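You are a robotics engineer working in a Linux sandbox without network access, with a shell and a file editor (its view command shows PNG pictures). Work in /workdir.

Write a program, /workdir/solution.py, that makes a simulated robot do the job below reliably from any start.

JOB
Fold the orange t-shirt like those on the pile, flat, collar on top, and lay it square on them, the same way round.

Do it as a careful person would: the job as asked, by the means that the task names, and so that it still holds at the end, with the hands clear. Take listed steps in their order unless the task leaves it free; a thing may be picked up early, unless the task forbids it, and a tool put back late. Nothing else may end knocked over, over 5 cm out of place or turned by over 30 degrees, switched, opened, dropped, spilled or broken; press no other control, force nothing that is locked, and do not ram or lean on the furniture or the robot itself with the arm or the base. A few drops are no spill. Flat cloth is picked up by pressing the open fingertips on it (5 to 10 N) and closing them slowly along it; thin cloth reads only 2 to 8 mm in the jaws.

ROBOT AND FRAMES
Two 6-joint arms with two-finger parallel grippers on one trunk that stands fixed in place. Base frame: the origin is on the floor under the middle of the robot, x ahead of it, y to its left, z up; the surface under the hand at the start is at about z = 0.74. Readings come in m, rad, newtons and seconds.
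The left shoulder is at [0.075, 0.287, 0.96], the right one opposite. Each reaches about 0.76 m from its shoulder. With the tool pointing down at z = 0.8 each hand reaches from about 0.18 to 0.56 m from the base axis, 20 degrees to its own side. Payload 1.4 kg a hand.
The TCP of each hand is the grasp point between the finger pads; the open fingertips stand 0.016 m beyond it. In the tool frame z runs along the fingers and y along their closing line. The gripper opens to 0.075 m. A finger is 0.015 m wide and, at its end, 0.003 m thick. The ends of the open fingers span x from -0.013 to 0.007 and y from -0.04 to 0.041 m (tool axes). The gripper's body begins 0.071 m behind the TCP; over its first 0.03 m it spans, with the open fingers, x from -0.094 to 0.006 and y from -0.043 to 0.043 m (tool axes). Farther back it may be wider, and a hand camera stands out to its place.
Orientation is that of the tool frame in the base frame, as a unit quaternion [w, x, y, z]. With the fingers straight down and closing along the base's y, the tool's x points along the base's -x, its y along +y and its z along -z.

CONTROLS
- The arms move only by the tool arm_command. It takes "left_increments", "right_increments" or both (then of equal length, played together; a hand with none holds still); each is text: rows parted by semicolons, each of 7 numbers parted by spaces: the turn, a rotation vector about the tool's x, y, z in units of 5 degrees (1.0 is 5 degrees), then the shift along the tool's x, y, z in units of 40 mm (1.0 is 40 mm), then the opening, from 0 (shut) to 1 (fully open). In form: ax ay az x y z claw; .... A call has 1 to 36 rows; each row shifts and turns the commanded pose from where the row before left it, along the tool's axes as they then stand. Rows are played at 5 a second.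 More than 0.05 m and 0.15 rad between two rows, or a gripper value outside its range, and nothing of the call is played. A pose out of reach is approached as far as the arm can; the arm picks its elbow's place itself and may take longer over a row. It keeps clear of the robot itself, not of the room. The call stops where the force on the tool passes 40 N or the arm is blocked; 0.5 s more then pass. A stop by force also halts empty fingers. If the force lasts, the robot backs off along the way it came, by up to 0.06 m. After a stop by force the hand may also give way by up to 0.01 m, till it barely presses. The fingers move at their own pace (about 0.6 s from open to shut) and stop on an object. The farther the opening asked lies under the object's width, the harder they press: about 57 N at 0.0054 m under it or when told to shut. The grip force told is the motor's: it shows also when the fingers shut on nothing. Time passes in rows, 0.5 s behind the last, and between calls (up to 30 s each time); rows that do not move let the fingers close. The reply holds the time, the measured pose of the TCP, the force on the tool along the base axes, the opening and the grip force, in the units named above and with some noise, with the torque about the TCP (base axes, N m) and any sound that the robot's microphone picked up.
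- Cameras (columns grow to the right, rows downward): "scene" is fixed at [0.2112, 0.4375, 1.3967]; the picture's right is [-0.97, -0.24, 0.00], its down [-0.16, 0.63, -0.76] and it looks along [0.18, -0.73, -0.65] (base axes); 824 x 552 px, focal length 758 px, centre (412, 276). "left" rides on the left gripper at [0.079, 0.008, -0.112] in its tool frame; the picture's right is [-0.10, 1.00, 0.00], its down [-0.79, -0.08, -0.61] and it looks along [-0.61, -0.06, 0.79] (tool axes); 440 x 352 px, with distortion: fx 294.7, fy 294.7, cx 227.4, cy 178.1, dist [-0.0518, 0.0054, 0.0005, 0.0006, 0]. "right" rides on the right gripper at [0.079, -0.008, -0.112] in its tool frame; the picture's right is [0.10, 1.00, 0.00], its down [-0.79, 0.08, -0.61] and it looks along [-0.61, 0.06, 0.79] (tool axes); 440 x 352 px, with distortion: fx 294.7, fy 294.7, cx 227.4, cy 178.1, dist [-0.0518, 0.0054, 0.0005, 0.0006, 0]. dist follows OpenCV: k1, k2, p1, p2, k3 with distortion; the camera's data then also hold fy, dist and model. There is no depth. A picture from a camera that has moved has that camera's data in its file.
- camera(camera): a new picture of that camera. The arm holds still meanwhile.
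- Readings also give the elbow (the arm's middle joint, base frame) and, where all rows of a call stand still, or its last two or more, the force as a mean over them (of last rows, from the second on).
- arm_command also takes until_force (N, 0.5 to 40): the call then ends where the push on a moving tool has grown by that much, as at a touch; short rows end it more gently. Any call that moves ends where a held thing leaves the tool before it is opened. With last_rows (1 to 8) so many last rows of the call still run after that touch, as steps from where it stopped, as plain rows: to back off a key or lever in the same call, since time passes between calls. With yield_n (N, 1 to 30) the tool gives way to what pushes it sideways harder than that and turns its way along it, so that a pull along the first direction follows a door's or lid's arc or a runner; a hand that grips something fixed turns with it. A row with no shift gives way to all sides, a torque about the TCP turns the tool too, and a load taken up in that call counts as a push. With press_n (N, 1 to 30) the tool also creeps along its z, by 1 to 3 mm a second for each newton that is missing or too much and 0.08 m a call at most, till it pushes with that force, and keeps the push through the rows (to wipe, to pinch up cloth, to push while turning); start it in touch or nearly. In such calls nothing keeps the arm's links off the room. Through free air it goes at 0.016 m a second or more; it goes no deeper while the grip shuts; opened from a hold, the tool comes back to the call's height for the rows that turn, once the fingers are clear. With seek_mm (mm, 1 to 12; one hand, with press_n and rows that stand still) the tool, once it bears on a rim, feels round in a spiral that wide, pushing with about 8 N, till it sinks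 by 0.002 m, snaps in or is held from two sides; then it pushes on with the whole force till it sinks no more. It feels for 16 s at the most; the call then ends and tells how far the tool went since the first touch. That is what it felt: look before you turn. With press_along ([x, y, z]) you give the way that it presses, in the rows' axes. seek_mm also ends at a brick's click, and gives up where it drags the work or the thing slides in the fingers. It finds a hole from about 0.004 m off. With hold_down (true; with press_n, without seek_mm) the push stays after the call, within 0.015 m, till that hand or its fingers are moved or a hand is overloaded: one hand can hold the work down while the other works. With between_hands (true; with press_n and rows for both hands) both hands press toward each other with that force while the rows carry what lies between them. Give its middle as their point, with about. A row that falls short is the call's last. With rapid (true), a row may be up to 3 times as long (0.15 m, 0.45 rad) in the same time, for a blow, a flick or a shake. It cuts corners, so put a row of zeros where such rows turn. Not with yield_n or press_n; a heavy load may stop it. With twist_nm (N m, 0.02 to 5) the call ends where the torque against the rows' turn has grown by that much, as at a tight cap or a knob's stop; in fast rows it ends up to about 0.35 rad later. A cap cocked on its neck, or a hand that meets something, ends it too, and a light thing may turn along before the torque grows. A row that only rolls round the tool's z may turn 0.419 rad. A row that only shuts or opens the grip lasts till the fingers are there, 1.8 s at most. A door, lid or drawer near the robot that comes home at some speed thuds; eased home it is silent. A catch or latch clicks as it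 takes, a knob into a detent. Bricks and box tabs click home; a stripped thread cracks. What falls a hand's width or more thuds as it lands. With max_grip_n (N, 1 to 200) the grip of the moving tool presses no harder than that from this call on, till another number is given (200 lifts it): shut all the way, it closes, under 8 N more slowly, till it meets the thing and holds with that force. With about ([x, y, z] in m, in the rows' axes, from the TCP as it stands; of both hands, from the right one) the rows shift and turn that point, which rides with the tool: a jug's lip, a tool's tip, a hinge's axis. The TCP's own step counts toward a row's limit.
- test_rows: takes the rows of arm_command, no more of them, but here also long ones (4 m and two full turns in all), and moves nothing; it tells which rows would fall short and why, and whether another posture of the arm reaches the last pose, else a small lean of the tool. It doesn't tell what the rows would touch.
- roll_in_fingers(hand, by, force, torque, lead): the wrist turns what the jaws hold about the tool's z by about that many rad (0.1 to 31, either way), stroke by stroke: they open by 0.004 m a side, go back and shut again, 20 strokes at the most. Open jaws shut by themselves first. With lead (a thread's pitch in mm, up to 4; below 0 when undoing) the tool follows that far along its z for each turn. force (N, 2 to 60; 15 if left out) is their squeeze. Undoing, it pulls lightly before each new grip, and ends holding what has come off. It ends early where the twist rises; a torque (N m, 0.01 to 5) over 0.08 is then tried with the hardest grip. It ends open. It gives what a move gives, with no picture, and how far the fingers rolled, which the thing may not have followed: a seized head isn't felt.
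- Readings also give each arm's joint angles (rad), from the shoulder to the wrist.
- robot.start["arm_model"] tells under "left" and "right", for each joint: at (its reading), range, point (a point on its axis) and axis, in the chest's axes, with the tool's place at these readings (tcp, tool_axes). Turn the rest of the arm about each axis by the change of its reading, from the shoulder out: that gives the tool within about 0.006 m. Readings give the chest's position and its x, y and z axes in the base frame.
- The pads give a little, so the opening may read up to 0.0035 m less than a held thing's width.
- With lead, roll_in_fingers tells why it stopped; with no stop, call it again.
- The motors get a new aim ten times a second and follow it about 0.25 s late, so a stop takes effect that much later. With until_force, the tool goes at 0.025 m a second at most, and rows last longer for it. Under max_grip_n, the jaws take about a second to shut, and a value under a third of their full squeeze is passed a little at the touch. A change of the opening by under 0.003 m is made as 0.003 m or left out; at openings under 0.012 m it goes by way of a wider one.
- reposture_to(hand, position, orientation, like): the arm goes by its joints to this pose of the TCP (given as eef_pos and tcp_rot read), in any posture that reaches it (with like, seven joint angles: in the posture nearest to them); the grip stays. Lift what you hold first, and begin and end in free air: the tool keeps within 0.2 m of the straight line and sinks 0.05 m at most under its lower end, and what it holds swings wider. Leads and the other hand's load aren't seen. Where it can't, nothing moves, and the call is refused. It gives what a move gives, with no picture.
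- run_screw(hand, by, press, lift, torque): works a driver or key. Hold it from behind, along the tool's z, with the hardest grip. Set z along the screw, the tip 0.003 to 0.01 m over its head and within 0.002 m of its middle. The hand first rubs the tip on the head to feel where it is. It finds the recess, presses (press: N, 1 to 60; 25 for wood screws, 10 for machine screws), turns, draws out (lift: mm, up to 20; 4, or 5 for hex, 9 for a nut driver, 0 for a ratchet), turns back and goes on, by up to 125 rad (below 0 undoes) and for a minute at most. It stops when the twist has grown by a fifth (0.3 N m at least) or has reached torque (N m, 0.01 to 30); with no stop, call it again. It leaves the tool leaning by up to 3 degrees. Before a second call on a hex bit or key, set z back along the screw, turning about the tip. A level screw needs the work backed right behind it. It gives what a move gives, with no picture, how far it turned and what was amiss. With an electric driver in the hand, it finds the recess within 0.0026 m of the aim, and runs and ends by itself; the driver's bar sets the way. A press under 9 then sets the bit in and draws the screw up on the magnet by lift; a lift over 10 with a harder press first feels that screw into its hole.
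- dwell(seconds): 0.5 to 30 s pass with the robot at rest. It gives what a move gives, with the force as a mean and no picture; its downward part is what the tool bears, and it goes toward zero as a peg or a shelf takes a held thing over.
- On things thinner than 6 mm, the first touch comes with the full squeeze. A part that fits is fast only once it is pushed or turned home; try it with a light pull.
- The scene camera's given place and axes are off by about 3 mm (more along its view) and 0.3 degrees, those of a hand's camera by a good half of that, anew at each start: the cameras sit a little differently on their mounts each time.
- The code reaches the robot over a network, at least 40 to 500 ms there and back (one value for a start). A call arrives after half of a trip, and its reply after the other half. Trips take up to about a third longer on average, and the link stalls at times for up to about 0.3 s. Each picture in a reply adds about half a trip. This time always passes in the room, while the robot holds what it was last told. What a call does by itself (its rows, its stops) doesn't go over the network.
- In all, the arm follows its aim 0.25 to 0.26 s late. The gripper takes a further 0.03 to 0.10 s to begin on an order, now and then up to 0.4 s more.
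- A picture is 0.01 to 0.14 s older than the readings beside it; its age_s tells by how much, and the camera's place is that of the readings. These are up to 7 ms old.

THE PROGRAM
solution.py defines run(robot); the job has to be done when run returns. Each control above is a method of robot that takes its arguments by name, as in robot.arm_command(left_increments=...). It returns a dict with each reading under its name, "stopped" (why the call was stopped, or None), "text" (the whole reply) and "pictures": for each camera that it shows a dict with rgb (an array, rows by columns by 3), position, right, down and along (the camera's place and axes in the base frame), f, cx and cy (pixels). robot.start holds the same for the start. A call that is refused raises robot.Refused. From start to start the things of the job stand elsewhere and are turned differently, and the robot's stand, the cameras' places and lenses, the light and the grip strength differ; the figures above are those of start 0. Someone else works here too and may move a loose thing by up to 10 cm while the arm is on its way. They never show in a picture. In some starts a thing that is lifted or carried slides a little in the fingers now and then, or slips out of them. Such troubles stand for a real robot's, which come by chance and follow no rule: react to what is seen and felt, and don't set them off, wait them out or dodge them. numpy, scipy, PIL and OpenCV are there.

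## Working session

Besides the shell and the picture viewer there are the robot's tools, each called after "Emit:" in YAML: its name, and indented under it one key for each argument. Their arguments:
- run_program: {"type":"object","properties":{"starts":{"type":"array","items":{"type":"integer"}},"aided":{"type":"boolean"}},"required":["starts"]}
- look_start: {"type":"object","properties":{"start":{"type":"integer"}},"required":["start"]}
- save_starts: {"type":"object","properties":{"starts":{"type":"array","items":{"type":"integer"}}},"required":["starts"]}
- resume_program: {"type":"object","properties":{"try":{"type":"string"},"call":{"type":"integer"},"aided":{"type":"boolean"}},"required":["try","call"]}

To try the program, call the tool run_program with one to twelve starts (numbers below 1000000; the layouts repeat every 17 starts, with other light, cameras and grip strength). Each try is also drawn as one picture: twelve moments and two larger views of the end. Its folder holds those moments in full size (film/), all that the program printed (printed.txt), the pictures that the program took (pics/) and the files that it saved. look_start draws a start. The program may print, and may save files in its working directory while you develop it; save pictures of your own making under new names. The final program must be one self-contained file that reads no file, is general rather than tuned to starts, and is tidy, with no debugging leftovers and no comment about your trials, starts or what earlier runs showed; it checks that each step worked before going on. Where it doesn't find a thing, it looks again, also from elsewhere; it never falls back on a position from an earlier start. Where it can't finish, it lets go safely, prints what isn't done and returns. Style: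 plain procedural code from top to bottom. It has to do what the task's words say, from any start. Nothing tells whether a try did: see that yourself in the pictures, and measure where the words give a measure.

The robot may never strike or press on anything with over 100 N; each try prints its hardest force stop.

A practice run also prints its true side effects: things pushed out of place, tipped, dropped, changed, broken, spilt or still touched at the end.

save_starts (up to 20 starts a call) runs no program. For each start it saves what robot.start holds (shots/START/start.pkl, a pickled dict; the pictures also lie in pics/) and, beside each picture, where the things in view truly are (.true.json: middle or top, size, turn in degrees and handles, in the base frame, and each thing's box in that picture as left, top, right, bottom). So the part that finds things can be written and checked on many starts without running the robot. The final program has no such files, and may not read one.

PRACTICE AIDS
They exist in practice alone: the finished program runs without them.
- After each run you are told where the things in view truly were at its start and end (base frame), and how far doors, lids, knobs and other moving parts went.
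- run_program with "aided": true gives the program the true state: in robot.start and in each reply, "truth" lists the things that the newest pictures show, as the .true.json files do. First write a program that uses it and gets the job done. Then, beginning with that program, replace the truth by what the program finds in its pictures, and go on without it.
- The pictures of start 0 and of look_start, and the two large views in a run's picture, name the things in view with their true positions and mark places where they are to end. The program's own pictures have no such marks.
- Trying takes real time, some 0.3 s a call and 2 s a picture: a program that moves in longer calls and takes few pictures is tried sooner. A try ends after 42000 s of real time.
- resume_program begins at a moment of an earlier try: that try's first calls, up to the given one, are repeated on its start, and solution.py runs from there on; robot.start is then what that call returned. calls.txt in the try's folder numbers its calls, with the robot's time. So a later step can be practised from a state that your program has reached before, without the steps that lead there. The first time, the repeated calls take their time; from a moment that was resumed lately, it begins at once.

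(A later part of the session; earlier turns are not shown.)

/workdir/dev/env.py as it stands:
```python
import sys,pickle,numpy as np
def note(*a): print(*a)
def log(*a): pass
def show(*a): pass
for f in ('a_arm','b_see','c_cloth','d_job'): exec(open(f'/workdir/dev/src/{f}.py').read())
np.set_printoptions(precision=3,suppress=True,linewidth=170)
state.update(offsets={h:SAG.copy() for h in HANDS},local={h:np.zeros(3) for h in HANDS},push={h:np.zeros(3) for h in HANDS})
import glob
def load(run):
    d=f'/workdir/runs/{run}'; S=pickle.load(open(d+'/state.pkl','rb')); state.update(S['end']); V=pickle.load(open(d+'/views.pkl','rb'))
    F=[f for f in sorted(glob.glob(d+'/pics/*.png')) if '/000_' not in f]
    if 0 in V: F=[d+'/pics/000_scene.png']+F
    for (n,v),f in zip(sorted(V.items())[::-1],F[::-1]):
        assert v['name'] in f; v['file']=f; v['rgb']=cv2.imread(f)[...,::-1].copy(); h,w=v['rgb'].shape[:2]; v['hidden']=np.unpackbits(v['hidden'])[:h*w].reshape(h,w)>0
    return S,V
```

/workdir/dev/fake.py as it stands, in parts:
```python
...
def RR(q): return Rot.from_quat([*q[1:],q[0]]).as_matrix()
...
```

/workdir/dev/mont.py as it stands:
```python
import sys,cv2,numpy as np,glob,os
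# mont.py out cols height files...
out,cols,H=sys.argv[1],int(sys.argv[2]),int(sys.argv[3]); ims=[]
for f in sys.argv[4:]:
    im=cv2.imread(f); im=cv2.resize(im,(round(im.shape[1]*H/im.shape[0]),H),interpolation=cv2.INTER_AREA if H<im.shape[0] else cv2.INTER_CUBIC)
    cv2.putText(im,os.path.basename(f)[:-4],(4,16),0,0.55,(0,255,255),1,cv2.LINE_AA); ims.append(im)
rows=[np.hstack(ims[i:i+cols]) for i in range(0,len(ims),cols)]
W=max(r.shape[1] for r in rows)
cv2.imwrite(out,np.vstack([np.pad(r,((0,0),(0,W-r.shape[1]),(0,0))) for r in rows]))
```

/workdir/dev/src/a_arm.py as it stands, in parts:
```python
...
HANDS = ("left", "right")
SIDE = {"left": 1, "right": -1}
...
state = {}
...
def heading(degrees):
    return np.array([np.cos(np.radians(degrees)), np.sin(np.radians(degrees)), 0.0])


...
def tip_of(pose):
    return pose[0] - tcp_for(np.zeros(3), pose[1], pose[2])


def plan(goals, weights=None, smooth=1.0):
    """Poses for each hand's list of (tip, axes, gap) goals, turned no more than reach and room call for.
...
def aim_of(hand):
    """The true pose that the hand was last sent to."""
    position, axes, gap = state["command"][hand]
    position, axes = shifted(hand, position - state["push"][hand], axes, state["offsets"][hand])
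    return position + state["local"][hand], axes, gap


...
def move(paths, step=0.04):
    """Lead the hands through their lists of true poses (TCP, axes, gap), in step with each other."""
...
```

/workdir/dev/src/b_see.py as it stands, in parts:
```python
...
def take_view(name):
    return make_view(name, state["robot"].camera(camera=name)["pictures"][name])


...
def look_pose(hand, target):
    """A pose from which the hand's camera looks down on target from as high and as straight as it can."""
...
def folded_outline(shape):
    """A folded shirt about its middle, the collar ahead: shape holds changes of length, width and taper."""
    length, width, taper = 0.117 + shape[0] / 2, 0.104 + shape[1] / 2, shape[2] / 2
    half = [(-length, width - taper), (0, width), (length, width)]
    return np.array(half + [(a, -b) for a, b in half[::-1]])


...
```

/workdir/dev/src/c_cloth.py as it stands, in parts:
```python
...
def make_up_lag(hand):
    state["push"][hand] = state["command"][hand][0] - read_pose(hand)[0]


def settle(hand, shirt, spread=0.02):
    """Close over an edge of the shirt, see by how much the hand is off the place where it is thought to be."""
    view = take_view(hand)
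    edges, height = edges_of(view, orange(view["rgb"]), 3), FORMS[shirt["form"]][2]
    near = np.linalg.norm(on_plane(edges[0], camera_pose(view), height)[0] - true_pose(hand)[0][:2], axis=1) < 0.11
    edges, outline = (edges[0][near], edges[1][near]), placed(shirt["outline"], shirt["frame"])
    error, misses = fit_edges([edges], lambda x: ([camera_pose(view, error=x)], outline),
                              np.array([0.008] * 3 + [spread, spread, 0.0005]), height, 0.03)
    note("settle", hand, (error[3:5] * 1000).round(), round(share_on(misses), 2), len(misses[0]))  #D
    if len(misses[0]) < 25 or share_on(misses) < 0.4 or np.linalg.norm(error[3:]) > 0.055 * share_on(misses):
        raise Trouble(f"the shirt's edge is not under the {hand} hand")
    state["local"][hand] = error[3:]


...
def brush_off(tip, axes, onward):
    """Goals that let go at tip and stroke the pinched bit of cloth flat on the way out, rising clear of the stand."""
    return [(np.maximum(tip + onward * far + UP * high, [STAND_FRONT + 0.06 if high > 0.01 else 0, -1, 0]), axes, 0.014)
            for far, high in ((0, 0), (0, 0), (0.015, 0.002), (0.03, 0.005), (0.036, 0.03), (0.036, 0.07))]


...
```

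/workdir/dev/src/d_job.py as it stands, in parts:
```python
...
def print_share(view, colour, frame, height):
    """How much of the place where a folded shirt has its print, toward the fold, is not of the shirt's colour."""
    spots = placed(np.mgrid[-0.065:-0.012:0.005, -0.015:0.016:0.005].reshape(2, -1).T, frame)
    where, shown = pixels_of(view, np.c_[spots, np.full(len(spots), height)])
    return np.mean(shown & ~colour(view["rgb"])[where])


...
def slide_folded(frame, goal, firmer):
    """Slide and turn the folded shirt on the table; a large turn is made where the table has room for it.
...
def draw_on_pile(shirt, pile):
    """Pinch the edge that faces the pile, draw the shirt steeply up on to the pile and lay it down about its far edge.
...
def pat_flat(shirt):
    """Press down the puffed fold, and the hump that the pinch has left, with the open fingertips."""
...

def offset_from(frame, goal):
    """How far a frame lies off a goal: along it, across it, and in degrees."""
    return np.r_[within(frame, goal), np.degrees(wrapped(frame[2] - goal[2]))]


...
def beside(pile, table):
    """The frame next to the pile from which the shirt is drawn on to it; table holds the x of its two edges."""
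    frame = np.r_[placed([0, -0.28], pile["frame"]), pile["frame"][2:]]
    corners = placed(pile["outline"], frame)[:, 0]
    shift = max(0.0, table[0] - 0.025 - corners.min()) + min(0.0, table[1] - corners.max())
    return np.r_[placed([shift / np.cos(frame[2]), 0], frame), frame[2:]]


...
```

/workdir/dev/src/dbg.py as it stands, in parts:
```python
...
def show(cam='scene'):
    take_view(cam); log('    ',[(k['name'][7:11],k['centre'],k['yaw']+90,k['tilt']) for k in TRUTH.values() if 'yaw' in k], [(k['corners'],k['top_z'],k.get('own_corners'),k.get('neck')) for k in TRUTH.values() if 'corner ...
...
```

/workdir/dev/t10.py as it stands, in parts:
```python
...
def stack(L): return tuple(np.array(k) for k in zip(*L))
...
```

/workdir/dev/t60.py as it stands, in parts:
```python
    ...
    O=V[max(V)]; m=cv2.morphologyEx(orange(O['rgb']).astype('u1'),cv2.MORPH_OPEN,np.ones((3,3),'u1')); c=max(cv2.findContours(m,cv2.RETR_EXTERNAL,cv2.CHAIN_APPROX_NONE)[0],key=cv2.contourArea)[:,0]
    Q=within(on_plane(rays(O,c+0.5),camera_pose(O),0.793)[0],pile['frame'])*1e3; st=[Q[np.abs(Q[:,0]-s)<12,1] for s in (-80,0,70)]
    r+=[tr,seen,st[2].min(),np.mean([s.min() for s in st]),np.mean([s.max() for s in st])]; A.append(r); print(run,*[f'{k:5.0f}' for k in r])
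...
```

View /tmp/m.png

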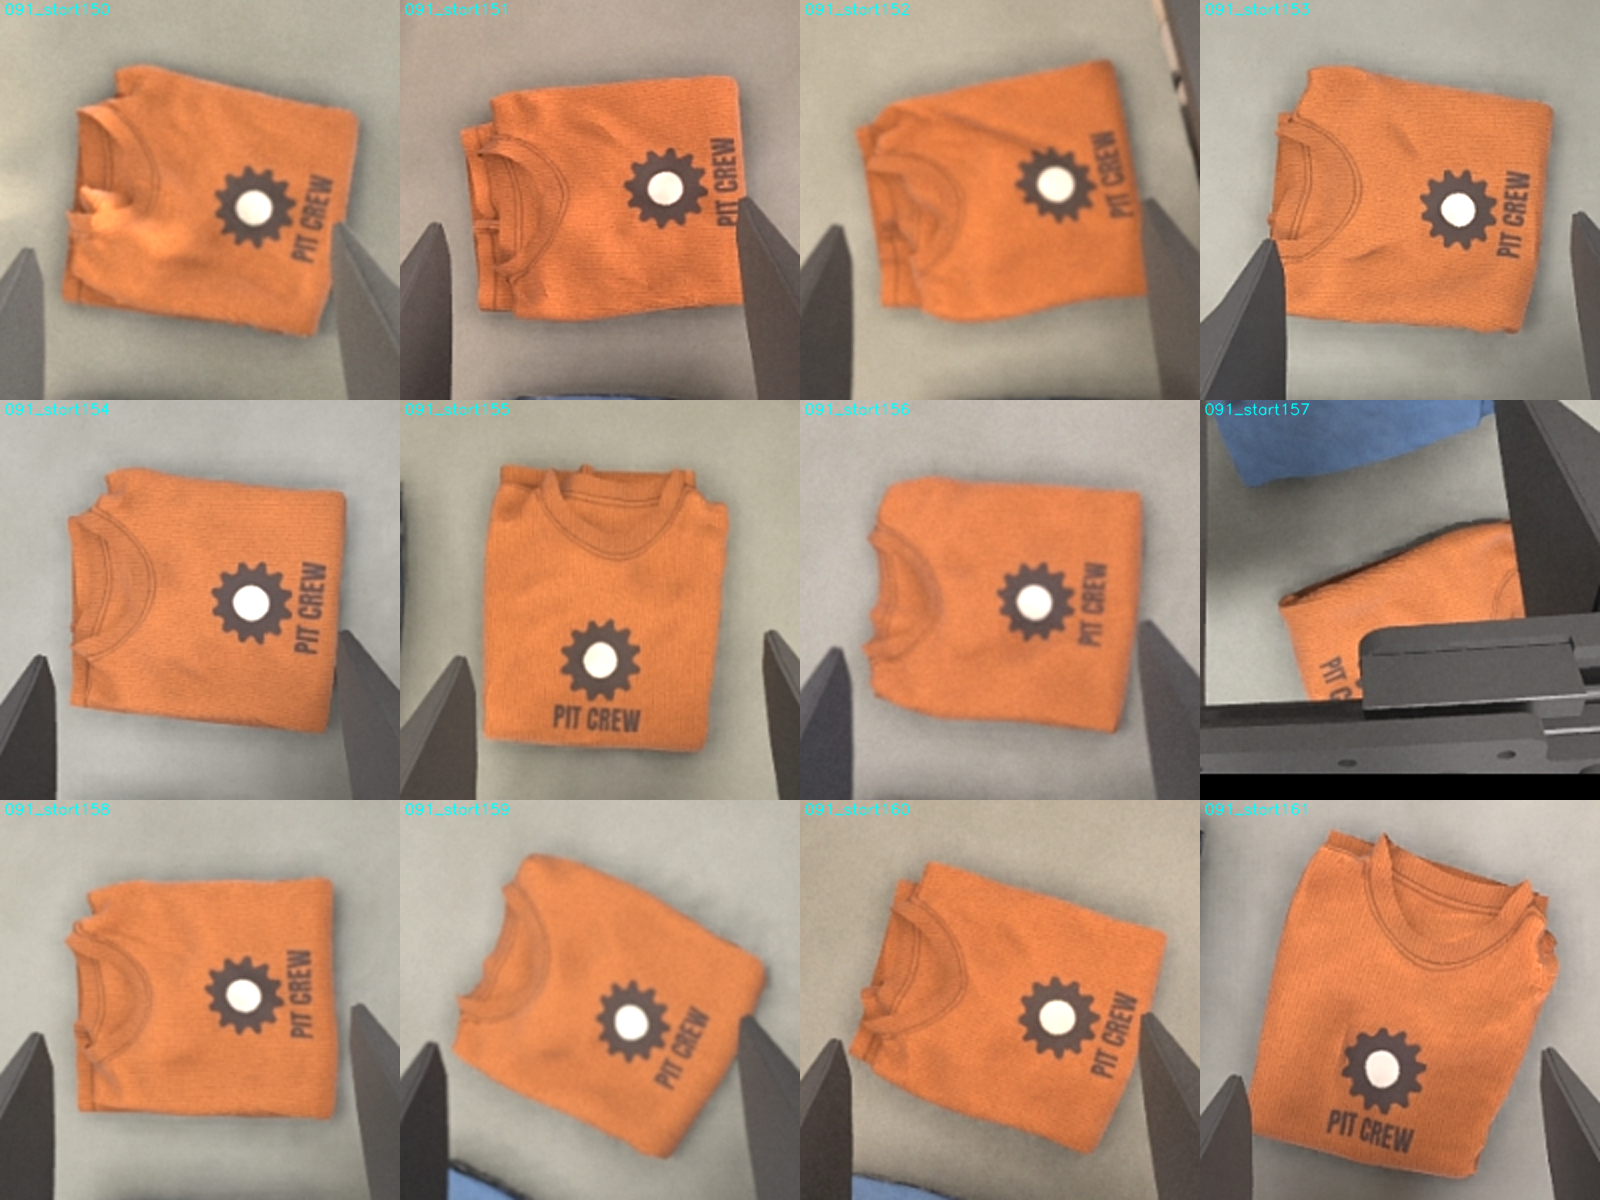

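```bash
cd /workdir/dev && cat t54.py | head -40; echo ------; cat fake.py | head -70; echo ------; cat t53.py | head -30; head -c 600 ../runs/091_start152/calls.txt
```

```text
from env import *
import env,re,traceback
from multiprocessing import Pool
from fake import PILES
env.move=lambda *a:0; env.pinch=lambda *a,**k:0; env.check_hold=lambda *a:0; env.make_up_lag=lambda *a:0; env.log=lambda *a:0
def trav(g):
    for h in g: state['local'][h]=np.zeros(3)
env.travel=trav
_c=choose_hold; got=[]
def ch(*a): r=_c(*a); got.append(r[0]); return r
env.choose_hold=ch
OFF=[pickle.load(open(f,'rb'))['end']['offsets'] for f in sorted(glob.glob('/workdir/runs/07[0-6]_*/state.pkl'))]
LOC=np.array([np.array(re.search(r'\[(.*?)\]',l)[1].split(),float) for f in glob.glob('/workdir/runs/07[0-6]_*/log.txt') for l in open(f) if l.startswith('## settle')])/1000
def one(a):
    k,x,side=a; rng=np.random.default_rng(k); state['repeats']=0; state['offsets']=OFF[rng.integers(len(OFF))]; trav(HANDS)
    env.settle=lambda h,*a: state['local'].__setitem__(h,np.r_[LOC[rng.integers(len(LOC))],0])
    p=PILES[k%17]; state['pile']={'frame':np.array([p[0],p[1],np.radians(p[2]),1]),'outline':folded_outline(np.array([-.008,-.003,.01]))}
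    f=np.array([x,rng.normal(0,0.006),np.radians(rng.normal(0,1.2)),1]); got.clear()
    try: env.fold_side({'frame':f,'outline':SHIRT,'form':'half'},side,f,0.102); return None
    except Trouble as e: return [t.lineno for t in traceback.extract_tb(e.__traceback__) if t.name=='fold_side'][0],got[-1][0],round(np.degrees(f[2]),1),(state['local']['left'][:2]*1000).round().tolist(),str(e)[14:]
if __name__=='__main__':
    print(LOC.mean(0),LOC.std(0),len(OFF))
    with Pool(2) as P:
        for x in (0.16,0.168,0.176,0.185):
            r=P.map(one,[(k,x,-1) for k in range(24)]); bad=[k for k in r if k]; print(x,len(bad),*bad[:7],sep='\n   ' if bad else ' ')
------
# dry run: a stand-in robot that follows commands exactly and draws ideal results, to catch crashes, bad rows and collisions
import sys,os,pickle,numpy as np,cv2
from scipy.spatial.transform import Rotation as Rot
sys.path.insert(0,'/workdir/dev'); from vis0 import truths,project,frame
def RR(q): return Rot.from_quat([*q[1:],q[0]]).as_matrix()
PILES={0:(.383,.349,-5),1:(.422,.395,-4),2:(.388,.411,29),3:(.501,.345,-6),4:(.45,.527,3),5:(.362,.375,0),6:(.526,.375,-25),7:(.435,.427,1),8:(.303,.45,14),9:(.503,.432,22),10:(.535,.381,-18),11:(.399,.404,21),12:(.442,.472,-1),13:(.427,.36,-27),14:(.461,.351,-9),15:(.515,.451,18),16:(.356,.334,-8)}
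class Fake:
    Refused=RuntimeError; fake=1
    def __init__(s,i,G):
        s.G=G; s.start=pickle.load(open(f'/workdir/shots/{i}/start.pkl','rb')); s.T=truths(i); s.c={}; s.start['truth']=[]; s.r=dict(s.start); s.r['text']='t: 0'; s.r['pictures']={}
        o,u,v=frame(s.T['orange t-shirt']); s.frame=np.r_[o[:2],np.arctan2(u[1],u[0]),1]; s.form='flat'; s.z=0; p=PILES[i]; s.pile=np.array([p[0],p[1],np.radians(p[2]),1]); s.worst={}
        s.pose={h:(np.array(s.r[h+'_eef_pos']),RR(s.r[h+'_tcp_rot']),0.075) for h in ('left','right')}
    def arm_command(s,**k):
        r=dict(s.r); r['stopped']=None; G=s.G
        rows={h:k[h+'_increments'].split(';') for h in ('left','right') if h+'_increments' in k}; n=len(next(iter(rows.values()))); assert n<=36 and all(len(v)==n for v in rows.values())
        for j in range(n):
            for h in rows:
                a=np.array(rows[h][j].split(),float); assert np.linalg.norm(a[:3])*np.radians(5)<0.1501 and np.linalg.norm(a[3:6])*0.04<0.0501 and 0<=a[6]<=1,(h,a)
                p,R,_=s.pose[h]; s.pose[h]=(p+R@a[3:6]*0.04,R@Rot.from_rotvec(np.radians(a[:3]*5)).as_matrix(),a[6]*0.075)
            keep=G['state']['local'],G['state']['offsets']; G['state']['local']={h:np.zeros(3) for h in s.pose}; G['state']['offsets']={h:np.zeros(6) for h in s.pose}
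            F={h:G['strains'](h,*s.pose[h]) for h in s.pose}; G['state']['local'],G['state']['offsets']=keep
            for key,val in (('arms',G['overlaps'](F['left'][1],F['right'][1]).max()),*[(f'r{q}',max(F[h][0][q] for h in F)) for q in range(6)],('stand',max(F[h][0][6:28].max() for h in F)),('wall',(F['left'][1][0][:,1]+F['left'][1][1]).max()-0.68)):
                if val>s.worst.get(key,(-9,))[0]: s.worst[key]=(round(float(val),3),G['state']['robot'].n+1 if hasattr(G['state']['robot'],'n') else 0)
        for h in rows:
            p,R,g=s.pose[h]; low=G['tip_of']((p,R,g))[2]; p=p+[0,0,max(0,0.743-low)]; q=Rot.from_matrix(R).as_quat(); r[h+'_eef_pos']=list(p); r[h+'_tcp_rot']=[q[3],*q[:3]]; r[h+'_finger_gap']=max(0.007,g)
        r['t']+=0.2*n+0.7; s.r=r; return r
    def camera(s,camera):
        p=dict(s.start['pictures'][camera]); G=s.G
        if camera!='scene':
            P0,R0,P1,R1=np.array(s.start[camera+'_eef_pos']),RR(s.start[camera+'_tcp_rot']),np.array(s.r[camera+'_eef_pos']),RR(s.r[camera+'_tcp_rot']); Q=R1@R0.T
            p['position']=P1+Q@(p['position']-P0)
            for k in ('right','down','along'): p[k]=Q@p[k]
        im=np.full(p['rgb'].shape,140,'u1'); f,sp,z=G['FORMS'][s.form]; a=np.linspace(0,6.28,12)
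        for O,fr,z,c in ((G['folded_outline'](np.array([-.008,-.003,.015])),s.pile,0.773,(70,100,150)),(np.c_[np.cos(a),np.sin(a)]*.028-[.052,0],s.pile,0.78,(60,60,60)),(f(np.zeros(len(sp))),s.frame,z+s.z,(220,120,60)))+(((np.c_[np.cos(a),np.sin(a)]*.028-[.052,0],s.frame,0.76+s.z,(60,60,60)),) if s.form=='folded' else ()):
            O=np.vstack([np.linspace(a,b,20) for a,b in zip(O,np.roll(O,-1,0))]); W=np.c_[G['placed'](O,fr),np.full(len(O),z)]
            ok=(W-p['position'])@p['along']>0.45*np.linalg.norm(W-p['position'],axis=1)
            if ok.sum()>2: cv2.fillPoly(im,[np.clip(project(p,W[ok]),-5000,5000).astype('i4')],c)
        p['rgb']=im; return {'pictures':{camera:p}}
def dry(i,quiet):
    G={'__name__':'sol'}
    if quiet: G['print']=lambda *a: (print(*a) if 'EXC' in str(a) or 'ot done' in str(a) or 'rying' in str(a) else None)
    exec(compile(open('/workdir/solution.py').read(),'solution.py','exec'),G); f=Fake(i,G); G['SAG'][:]=0
    def hook(name,after):
        if name not in G: return
        g=G[name]
        def w(*a): r=g(*a); after(*a); return r
        G[name]=w
    def side(shirt,side,*a): f.form='half' if side>0 else 'strip'; f.frame=np.r_[f.frame[:3],1]-[0.008,0,0,0]
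    def half(shirt): f.form='folded'; f.frame=np.r_[G['placed']([0.12,0],f.frame),f.frame[2]+np.pi,1]
    def slid(a,b,*c): f.frame=b+(b-a)*[0,0,0,0]+([0.02,0,0.1,0] if abs(G['wrapped'](b[2]-a[2]))>1 else 0)
    def on(*a): f.frame=f.pile+[0,-0.005,0,0]; f.z=0.041
    hook('slide_strip',lambda fr:setattr(f,'frame',np.r_[np.clip(f.frame[0],0.18,0.214),f.frame[1:]])); hook('fold_side',side); hook('fold_in_half',half); hook('slide_folded',slid); hook('draw_on_pile',on); hook('nudge',lambda *a:setattr(f,'frame',f.pile.copy()))
    g=G['work_frame']
    fs=G['fold_side']
    def fs2(shirt,side,goal,*a): fs(shirt,side,goal,*a); f.frame=np.r_[goal[:3],1]-[0.008,0,0,0]
    G['fold_side']=fs2
    os.chdir('/tmp')
    try: G['run'](f)
    except Exception:
        if not quiet: raise
    print(i,f.form,f"t={f.r['t']:.0f}",{k:v for k,v in f.worst.items() if v[0]>0.003})
if __name__=='__main__':
    L=[int(a) for a in sys.argv[1:]] or range(17)
    for i in L: dry(i,len(L)>1)
------
from env import *
import re,json
from fake import PILES
R=[]
for d in [k for a in sys.argv[1:] for k in sorted(glob.glob('/workdir/runs/'+a))]:
    try: L=open(d+'/log.txt').read().split('\n')
    except Exception: continue
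    st=[i for i,l in enumerate(L) if l.startswith('TELL start')]; en=[l for l in L if l.startswith('TELL end')]
    if not st or not en: continue
    i=st[-1]; C=lambda l:np.array(json.loads(l[l.index('[['):l.index(']]')+2])); B=lambda l:json.loads(l[l.index('['):l.index(']')+1])
    if not any('slide_of' in l or 'TELL high' in l for l in L[i:]): continue
    q=PILES[int(d.split('start')[1])%17]; fr=np.array([q[0],q[1],np.radians(q[2]),1])
    tip=lambda l:within(np.array(re.search(r'tip=\[(.*?)\]',l)[1].split(),float),fr)*1000
    dr=[l for l in L[i:] if 'tip=' in l and ('draw_on_pile' in l)]
    pin=[l for l in dr if '] pinch' in l]; first=tip(pin[0])[1]-37.5; last=tip(dr[-2])[1]
    S=pickle.load(open(d+'/state.pkl','rb'))['end']; sh,pl=S['shirt'],S['pile']
    c0,c1=C(L[i]),C(en[-1]); est=within(sh['frame'],fr)[1]*1000; pe=within(pl['frame'],fr)[1]*1000
    slide=B(en[-1])[1]; s=[l for l in L if '## off slide' in l]; s=float(s[-1].split()[-1])*1000 if s else 0
    m0,m1=c0[:,1].mean(),c1[:,1].mean()
    r=[m0,est-m0,pe,first-m0,last,last-first,m1,m1-m0-(last-first),slide,s,sh['outline'][1,1]*2000,c0[2:,1].mean()-c0[:2,1].mean(),c1[2:,1].mean()-c1[:2,1].mean(),float(re.search(r'gap=(\S+)',dr[-2])[1])*1e4]
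    R.append(r); print(d.split('/')[-1],*[f'{k:5.0f}' for k in r])
print(' '*11,'   m0 est-m0  pe  pinch  last travel   m1  resid slide s  West  W0  W1 gap')
R=np.array(R); print(' '*11,*[f'{k:5.0f}' for k in R.mean(0)]); print(' '*11,*[f'{k:5.0f}' for k in R.std(0)])
np.save('/tmp/R.npy',R)
1 1.6 s arm_command
2 4.4 s arm_command
3 4.5 s camera
4 7.3 s arm_command
5 7.3 s camera
6 9.9 s arm_command
7 13.2 s arm_command
8 13.2 s camera
9 16.4 s arm_command
10 16.5 s camera
11 19.1 s arm_command
12 24.0 s arm_command
13 24.1 s camera
14 25.3 s arm_command
15 25.3 s camera
16 29.8 s arm_command
17 33.5 s arm_command
18 34.5 s arm_command
19 34.5 s camera
20 36.0 s arm_command
21 37.1 s arm_command
22 37.9 s arm_command
23 40.3 s arm_command
24 43.9 s arm_command
25 44.0 s camera
26 45.2 s arm_command
27 46.0 s arm_command
28 48.4 s arm_command
29 50.9 s arm_command
30 54.4 s arm_com
```

```bash
cd /workdir/dev && nproc && cat > t65.py <<'E'
# reach of the pile steps for random layouts and joint offsets
from env import *
import env,re,traceback
from multiprocessing import Pool
for n in ('move','pinch','check_hold','make_up_lag','log','note','tell','check_place','take_view','travel'): setattr(env,n,lambda *a,**k:0)
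env.gap_of=lambda h:0.007
OFF=[pickle.load(open(f,'rb'))['end']['offsets'] for f in sorted(glob.glob('/workdir/runs/0[789]*_*/state.pkl'))]
def one(k):
    rng=np.random.default_rng(k); state['repeats']=0; state['offsets']=OFF[rng.integers(len(OFF))]
    env.slide_of=lambda p:rng.choice([0,0,0.015,0.035])
    p=rng.uniform([0.28,0.32,-31],[0.56,0.56,31]); pile=state['pile']={'frame':np.array([p[0],p[1],np.radians(p[2]),1]),'outline':folded_outline(np.array([-.006,-.004,.002]))}
    hem=rng.uniform(0.175,0.25); table=(hem-0.04,hem+0.57); g=beside(pile,table); bad=[]
    sh={'frame':g+np.r_[rng.normal(0,[0.008,0.006,0.07]),0],'outline':folded_outline(np.array([-.003,-.006,.002]))}
    f0=np.array([min(hem,0.215)+0.12,rng.normal(0,0.01),np.pi+rng.normal(0,0.05),1])
    for name,fn in (('look',lambda:(look_pose('left',p[:2]),look_pose('left',g[:2]))),('slide',lambda:slide_folded(f0,g,0)),('draw',lambda:draw_on_pile(sh,pile)),('pat',lambda:pat_flat(pile))):
        try: fn()
        except Trouble as e: bad.append((name,str(e)[14:]))
    return p.round(2).tolist(),bad
if __name__=='__main__':
    with Pool(2) as P: r=P.map(one,range(200))
    b=[k for k in r if k[1]]; print(len(b),'of',len(r))
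    for k in sorted(b): print(k)
E
OMP_NUM_THREADS=1 timeout 560 python3 t65.py
```

```text
2
7 of 200
([0.28, 0.34, -26.46], [('pat', 'left hand at [0.18 0.35 0.78]')])
([0.29, 0.33, 30.41], [('pat', 'left hand at [0.19 0.32 0.86]')])
([0.52, 0.37, 29.77], [('slide', 'left hand at [0.63 0.11 0.85]')])
([0.54, 0.34, 29.7], [('slide', 'left hand at [0.6  0.05 0.85]')])
([0.54, 0.44, 20.9], [('slide', 'left hand at [0.63 0.18 0.85]')])
([0.55, 0.35, 27.82], [('slide', 'left hand at [0.62 0.08 0.85]')])
([0.56, 0.4, 17.89], [('slide', 'left hand at [0.64 0.13 0.85]')])
```

```bash
cd /workdir/dev && cat mk.sh && sed -n 74,80p ../runs/090_start140/calls.txt && cat > src/x77.py <<'E'
def job():
    show(); take_view('left'); take_view('right')
    shirt=state['shirt']; yaw=np.degrees(shirt['frame'][2])
    for hand in HANDS: make_up_lag(hand)
    paths=plan({h:brush_off(tip_of(aim_of(h)),aim_of(h)[1],heading(yaw+180-60*SIDE[h])) for h in HANDS},smooth=4)
    move({h:p[:2] for h,p in paths.items()}); show()
    move({h:p[2:] for h,p in paths.items()}); show(); take_view('left'); take_view('right')
    print('\n'.join(t for t in TXT if 'blue' in t))
E
./mk.sh x77.py 090_start140 78
```

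```text
#!/bin/sh
# mk.sh [experiment|-] [run call] : dev build; the state is that at the call's end (commands) with what was known before the next call
cd /workdir/dev/src; cat a_arm.py b_see.py c_cloth.py d_job.py dbg.py > /workdir/solution.py
if [ -n "$1" ] && [ "$1" != - ]; then cat "$1" >> /workdir/solution.py; fi
if [ -n "$2" ]; then python3 - "$2" "$3" >> /workdir/solution.py <<'P'
import sys,pickle,base64
S=pickle.load(open(f'/workdir/runs/{sys.argv[1]}/state.pkl','rb')); n=int(sys.argv[2])
a,b=S[n]; s={**(b or S['end']),**{k:a[k] for k in ('command','local','push')}}
print(f"RESUME=({n},{base64.b64encode(pickle.dumps(s))!r})")
P
fi
74 151.4 s camera
75 152.8 s arm_command
76 155.3 s arm_command
77 156.3 s arm_command
78 161.9 s arm_command
79 163.8 s arm_command
80 168.5 s arm_command
```

Emit:
resume_program:
  try: "090_start140"
  call: 78
  aided: true

```text
start 140: the program ran to its end; ended at 167 s after 9 calls; force stops 0; side effects: none; picture: runs/092_start140/film.png
truly, at the start (base frame, m): orange t-shirt middle [0.507, 0.004, 0.742], its own corners (two of the hem, then the upper outer ends) [[0.252, -0.184, 0.742], [0.243, 0.181, 0.743], [0.628, 0.281, 0.743], [0.64, -0.267, 0.743]], the middle of its top edge [0.731, 0.009, 0.742], 100% lying open; folded blue t-shirt middle [0.45, 0.527, 0.771], turned -87.0 degrees; folded grey t-shirt middle [0.453, 0.531, 0.75], turned -88.0 degrees
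truly, at the end (base frame, m): orange t-shirt middle [0.334, 0.002, 0.754], its own corners (two of the hem, then the upper outer ends) [[0.246, -0.014, 0.752], [0.255, -0.003, 0.749], [0.279, -0.047, 0.753], [0.274, 0.046, 0.751]], the middle of its top edge [0.233, -0.009, 0.749], 24% lying open
```

```bash
cd /workdir/runs/092_start140 && ls pics/*.png | tail -9; grep "^    " log.txt | cut -c1-400; python3 ../../dev/mont.py /tmp/m.png 3 420 $(ls pics/*.png | tail -7 | head -6)
```

```text
pics/102_scene.png
pics/103_left.png
pics/104_right.png
pics/106_scene.png
pics/108_scene.png
pics/109_left.png
pics/110_right.png
     [] [([[0.244, -0.084, 0.752], [0.442, -0.091, 0.764], [0.444, 0.097, 0.744], [0.245, 0.086, 0.747]], 0.809, [[0.247, -0.011, 0.753], [0.255, 0.0, 0.751], [0.278, -0.043, 0.75], [0.274, 0.049, 0.747]], [0.251, 0.007, 0.773])]
     [] [([[0.244, -0.084, 0.752], [0.442, -0.091, 0.763], [0.444, 0.097, 0.744], [0.246, 0.084, 0.749]], 0.807, [[0.247, -0.011, 0.753], [0.255, 0.0, 0.752], [0.278, -0.043, 0.751], [0.275, 0.049, 0.748]], [0.251, 0.008, 0.773])]
     [] [([[0.233, -0.089, 0.764], [0.446, -0.092, 0.759], [0.444, 0.097, 0.744], [0.222, 0.088, 0.754]], 0.787, [[0.246, -0.014, 0.752], [0.255, -0.003, 0.749], [0.279, -0.047, 0.753], [0.274, 0.046, 0.751]], [0.234, -0.009, 0.749])]
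```

View /tmp/m.png

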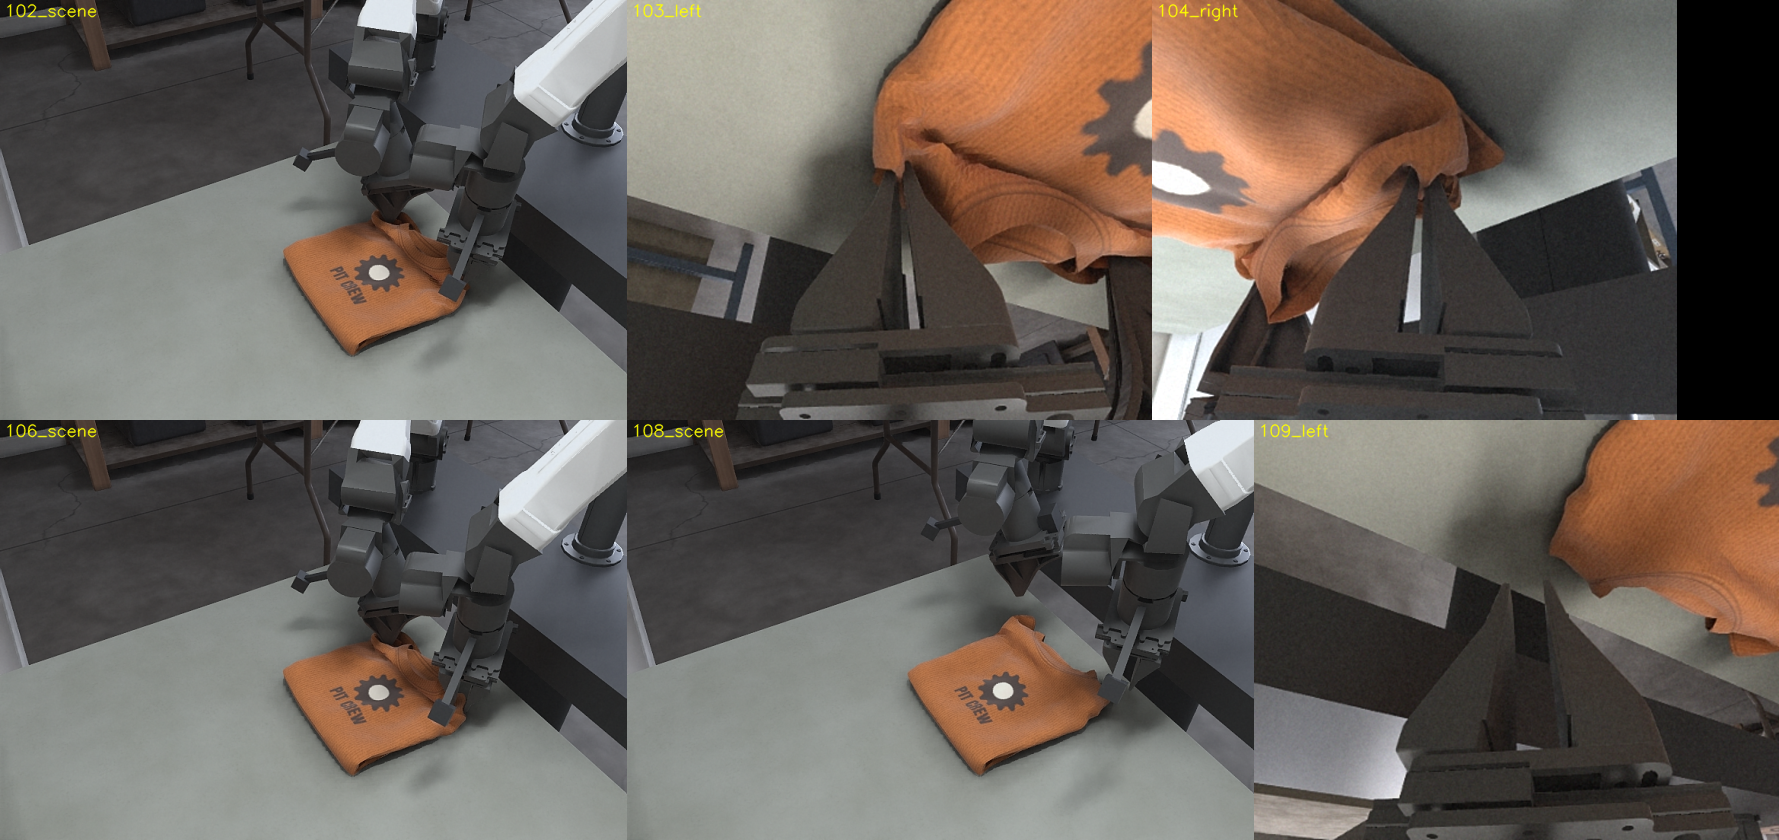

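```bash
cd /workdir/dev && cat > replay.py <<'E'
# replay.py runs... : feed the saved pictures of final-build runs to the dev build, to see what it measured
import sys,glob,json,os,pickle,numpy as np,cv2
from fake import Fake,RR,Rot
SRC=''.join(open(f'/workdir/dev/src/{f}.py').read() for f in ('a_arm','b_see','c_cloth','d_job'))
def pic(f):
    p=json.load(open(f[:-3]+'json')); p['rgb']=cv2.imread(f)[...,::-1].copy(); return p
def ax(p):
    u,_,v=np.linalg.svd(np.array([p['right'],p['down'],p['along']]).T); return u@v
class Rep(Fake):
    def camera(s,camera):
        f=s.files.pop(0); assert camera in f,(camera,f); p=pic(f); s.last=f
        if camera!='scene':
            q0=s.start0['pictures'][camera]; P0,R0=np.array(s.start0[camera+'_eef_pos']),RR(s.start0[camera+'_tcp_rot']); Q=ax(p)@ax(q0).T
            R=Q@R0; P=np.array(p['position'])+Q@(P0-np.array(q0['position'])); q=Rot.from_matrix(R).as_quat()
            s.G['state']['reply']=dict(s.G['state']['reply'])|{camera+'_eef_pos':list(P),camera+'_tcp_rot':[q[3],*q[:3]]}
        return {'pictures':{camera:p}}
def replay(d,hook=None):
    out=[]; G={'__name__':'sol','note':lambda *a:out.append(a),'log':lambda *a:0,'show':lambda *a:0,'tell':lambda *a:0,'print':lambda *a:out.append(('print',*a))}
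    exec(compile(SRC,'src','exec'),G); i=int(d.split('start')[1])%17; f=Rep(i,G); f.start0=pickle.load(open(f'/workdir/shots/{i}/start.pkl','rb'))
    f.start['pictures']=dict(f.start['pictures'])|{'scene':pic(d+'/pics/000_scene.png')}; f.files=[k for k in sorted(glob.glob(d+'/pics/*.png')) if '/000_' not in k]
    if hook: hook(G,out,f)
    try: G['run'](f)
    except Exception as e: out.append(('EXC',repr(e)))
    return out,G
def hook(G,out,f):
    def slide_of(pile):
        view, beyond = G['take_view']("left"), np.arange(-0.03, 0.06, 0.0005)
        spots = np.stack(np.meshgrid(np.arange(0, 0.051, 0.01), pile["outline"][1, 1] - 0.005 + beyond, indexing="ij"), -1)
        where, shown = G['pixels_of'](view, np.dstack([G['placed'](spots, pile["frame"]), np.full(spots.shape[:2], 0.781)]))
        votes = np.where(G['blue'](view["rgb"]), 1, G['orange'](view["rgb"]) - 1)[where] * shown
        m=np.median(beyond[votes.cumsum(1).argmax(1)]); out.append(('raw',round(m*1000))); return max(0,m)
    G['slide_of']=slide_of
    g=G['draw_on_pile']
    def draw(shirt,pile):
        out.append(('draw',(G['offset_from'](shirt['frame'],pile['frame'])*[1000,1000,1]).round().tolist(),(shirt['outline'][2]*2000).round().tolist(),round(shirt['outline'][1,1]*2000))); f.shirt=shirt; g(shirt,pile)
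    G['draw_on_pile']=draw
    c=G['check_place']
    def check(view,thing,colour,height,least):
        c(view,thing,colour,height,least)
        e=G['edges_of'](view,colour(view['rgb']),2); pts=G['within'](G['on_plane'](e[0],G['camera_pose'](view),height)[0],thing['frame'])*1000
        s=1 if colour is G['orange'] else -1; k=(np.abs(pts[:,0]-20)<30)&(pts[:,1]*s>60)
        out.append(('edge',colour.__name__[0],round(np.median(pts[k,1])-s*thing['outline'][1,1]*1000) if k.any() else None))
    G['check_place']=check
def one(d):
    out,G=replay(d,hook); return d[-12:],[(o[0],*[np.round(np.array(k)*[1000,1000,1]).tolist() for k in o[2:3]]) if o[:2]==('off','pile') else o for o in out if o[0] in('raw','draw','edge','EXC') or o[:2]==('off','pile')]
if __name__=='__main__':
    from multiprocessing import Pool
    with Pool(2) as P:
        for n,o in P.imap(one,[k for a in sys.argv[1:] for k in sorted(glob.glob('/workdir/runs/'+a))]): print(n,*[' '.join(map(str,k)) for k in o],sep=' | ')
E
OMP_NUM_THREADS=1 python3 replay.py '091*'
```

```text
091_start150 | draw [-20.0, -283.0, -1.0] [229.0, 196.0] 196 | edge o 1 | edge b -6 | raw 4 | off [1.0, 1.0, -4.0]
091_start151 | draw [-13.0, -269.0, 1.0] [238.0, 195.0] 195 | edge o 1 | edge b -8 | raw 4 | off [-4.0, 4.0, 3.0]
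091_start152 | draw [15.0, -281.0, 2.0] [233.0, 200.0] 200 | edge o -1 | edge b -11 | raw 3 | off [11.0, -16.0, 2.0]
091_start153 | draw [11.0, -280.0, 1.0] [230.0, 200.0] 200 | edge o 3 | edge b -3 | raw 27 | off [1.0, 9.0, -2.0]
091_start154 | draw [5.0, -297.0, 0.0] [230.0, 199.0] 199 | edge o 2 | edge b -7 | raw 17 | off [-3.0, 1.0, -2.0]
091_start155 | draw [13.0, -273.0, -1.0] [233.0, 199.0] 199 | edge o -5 | edge b -12 | raw 27 | off [-4.0, 10.0, 5.0]
091_start156 | draw [-8.0, -292.0, 1.0] [227.0, 201.0] 201 | edge o 3 | edge b -12 | raw 5 | off [3.0, 0.0, 2.0]
091_start157 | draw [-3.0, -280.0, 1.0] [230.0, 191.0] 191 | edge o 1 | edge b -2 | raw -30 | EXC IndexError('pop from empty list')
091_start158 | draw [6.0, -277.0, -0.0] [225.0, 199.0] 199 | edge o -9 | edge b -12 | raw -1 | off [-4.0, -4.0, 2.0]
091_start159 | draw [-6.0, -294.0, -2.0] [227.0, 196.0] 196 | edge o 1 | edge b -11 | raw 2 | off [-2.0, 8.0, -2.0]
091_start160 | draw [-9.0, -279.0, -4.0] [229.0, 193.0] 193 | edge o -5 | edge b -18 | raw 9 | off [-6.0, 7.0, -1.0]
091_start161 | draw [18.0, -282.0, -1.0] [234.0, 202.0] 202 | edge o -4 | edge b -18 | raw 13 | off [-7.0, 13.0, 3.0]
```

```bash
cd /workdir/dev && cat > t66.py <<'E'
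from replay import *
def hook2(G,out,f):
    def slide_of(pile):
        view, beyond = G['take_view']("left"), np.arange(-0.03, 0.06, 0.0005)
        def edge(alongs,across,height,votes):
            spots = np.stack(np.meshgrid(alongs, across, indexing="ij"), -1)
            where, shown = G['pixels_of'](view, np.dstack([G['placed'](spots, pile["frame"]), np.full(spots.shape[:2], height)]))
            return (votes[where]*shown).cumsum(1).argmax(1),shown,where
        o=G['orange'](view['rgb']); k,_,_=edge(np.arange(0,0.051,0.01),pile["outline"][1, 1] - 0.005 + beyond,0.781,np.where(G['blue'](view["rgb"]), 1, o - 1)); m=np.median(beyond[k])
        ac=-0.06-np.arange(0,0.1,0.001); k,sh,wh=edge(np.arange(-0.04,0.101,0.02),ac,0.783,2*o-1)
        far=[round(ac[j]*1000) if sh[i,min(j+3,99)] else None for i,j in enumerate(k)]
        im=view['rgb'].copy()
        for i,j in enumerate(k): cv2.circle(im,(int(wh[1][i,j]),int(wh[0][i,j])),3,(0,255,0),-1)
        out.append(('raw',round(m*1000),far,im)); return max(0,m)
    G['slide_of']=slide_of
def one(d):
    out,G=replay(d,hook2); r=[o for o in out if o[0]=='raw']; e=[o for o in out if o[:2]==('off','pile')]
    return d[-12:],r[-1] if r else None,(e[0][2]*[1000,1000,1]).round() if e else None,(e[0][3]*1000).round() if e else None
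if __name__=='__main__':
    from multiprocessing import Pool
    ims=[]
    with Pool(2) as P:
        for n,r,e,s in P.imap(one,[k for a in sys.argv[1:] for k in sorted(glob.glob('/workdir/runs/'+a))]):
            if r: print(n,r[1],r[2],e,s); ims.append(cv2.putText(r[3],n,(4,14),0,0.5,(255,255,0),1))
    rows=[np.hstack(ims[i:i+4]) for i in range(0,len(ims),4)]; W=max(r.shape[1] for r in rows)
    cv2.imwrite('/tmp/m.png',np.vstack([np.pad(r,((0,0),(0,W-r.shape[1]),(0,0))) for r in rows])[...,::-1])
E
OMP_NUM_THREADS=1 python3 t66.py '091*'; cd ../runs; for r in 089_start* 090_start*; do python3 - $r <<'E'
import sys,json,numpy as np
L=open(sys.argv[1]+'/log.txt').read().split('\n'); C=lambda l:np.array(json.loads(l[l.index('[['):l.index(']]')+2])); B=lambda l:json.loads(l[l.index('['):l.index(']')+1])
a=[l for l in L if l.startswith('TELL s30')]; e=[l for l in L if l.startswith('TELL end')]; s=[l for l in L if '## off slide' in l]
if a and e: c,d=C(a[-1]),C(e[-1]); print(sys.argv[1][-3:],'far30',c[:2,1],c[:2,2],'end R',d[:2,1],'L',d[2:,1],'mid',d[:,1].mean().round(),'blue',B(e[-1])[1],'meas',s[-1].split()[-1] if s else None)
E
done
```

```text
091_start150 4 [-109, -111, -111, -111, -110, -112, -113, -111] [ 1.  1. -4.] [221. 201.]
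091_start151 4 [None, -109, -107, -105, -105, -102, -100, -93] [-4.  4.  3.] [234. 199.]
091_start152 3 [None, -128, -127, -124, -122, -117, -115, -114] [ 11. -16.   2.] [229. 204.]
091_start153 27 [-108, -105, -101, -98, -103, -102, -96, -79] [ 1.  9. -2.] [228. 213.]
091_start154 17 [None, -117, -118, -119, -119, -121, -121, -116] [-3.  1. -2.] [217. 201.]
091_start155 27 [None, -110, -108, -105, -102, -102, -100, -86] [-4. 10.  5.] [230. 202.]
091_start156 5 [None, -116, -117, -118, -118, -122, -124, -121] [3. 0. 2.] [226. 207.]
091_start157 -30 [None, None, None, None, None, None, None, -60] None None
091_start158 -1 [None, None, -128, -126, -124, -124, -123, -116] [-4. -4.  2.] [227. 207.]
091_start159 2 [None, -103, -104, -104, -103, -103, -102, -97] [-2.  8. -2.] [225. 198.]
091_start160 9 [None, -113, -112, -113, -114, -113, -112, -108] [-6.  7. -1.] [221. 200.]
091_start161 13 [None, -114, -116, -116, -114, -114, -103, -88] [-7. 13.  3.] [220. 203.]
126 far30 [-106  -79] [50 26] end R [-106  -78] L [114  87] mid 4.0 blue 7 meas 0.0
127 far30 [-101 -104] [58 61] end R [ -95 -105] L [107  93] mid 0.0 blue 7 meas 0.004
128 far30 [-113 -129] [55 49] end R [-108 -120] L [96 84] mid -12.0 blue 0 meas 0.001
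129 far30 [-111  -93] [47 33] end R [-108  -92] L [105  72] mid -6.0 blue 4 meas 0.005
130 far30 [ -88 -103] [51 35] end R [ -95 -103] L [121 102] mid 6.0 blue 16 meas 0.019
131 far30 [ -98 -127] [43 33] end R [ -95 -123] L [104 101] mid -3.0 blue 21 meas 0.016
132 far30 [ -94 -135] [58 11] end R [ -76 -136] L [ 97 109] mid -2.0 blue 0 meas 0.003
133 far30 [-97 -90] [56 61] end R [-92 -80] L [102  96] mid 6.0 blue 0 meas 0.001
134 far30 [-113  -75] [59 47] end R [-111  -76] L [115  78] mid 2.0 blue 2 meas 0.0
135 far30 [-107 -109] [64 37] end R [-100 -109] L [90 87] mid -8.0 blue 0 meas 0.006
136 far30 [ -97 -106] [50 47] end R [ -91 -107] L [101 105] mid 2.0 blue 0 meas 0.003
137 far30 [ -76 -116] [48 11] end R [ -72 -115] L [ 96 122] mid 8.0 blue 15 meas 0.014
138 far30 [-99 -99] [61 50] end R [-96 -99] L [96 80] mid -5.0 blue 0 meas 0.003
139 far30 [ -87 -117] [43 40] end R [ -86 -118] L [ 92 104] mid -2.0 blue 2 meas 0.003
141 far30 [-100 -118] [54 37] end R [ -91 -119] L [91 95] mid -6.0 blue 9 meas 0.008
142 far30 [-82 -92] [51 43] end R [-86 -80] L [94 87] mid 4.0 blue 0 meas 0.0
143 far30 [-89 -92] [51 48] end R [-87 -93] L [112 101] mid 8.0 blue 9 meas 0.008
144 far30 [-57 -78] [59 37] end R [-38 -50] L [163 148] mid 56.0 blue 53 meas 0.06
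145 far30 [-107  -98] [49 50] end R [-104  -97] L [99 75] mid -7.0 blue 0 meas 0.0
146 far30 [-94 -94] [42 50] end R [-92 -96] L [105  99] mid 4.0 blue 2 meas 0.004
147 far30 [-102  -92] [53 39] end R [-98 -92] L [95 94] mid -0.0 blue 4 meas 0.005
148 far30 [ -94 -117] [57 48] end R [ -89 -117] L [97 89] mid -5.0 blue 0 meas 0.0
149 far30 [-75 -81] [55 43] end R [-70 -82] L [ 89 106] mid 11.0 blue 0 meas 0.005
```

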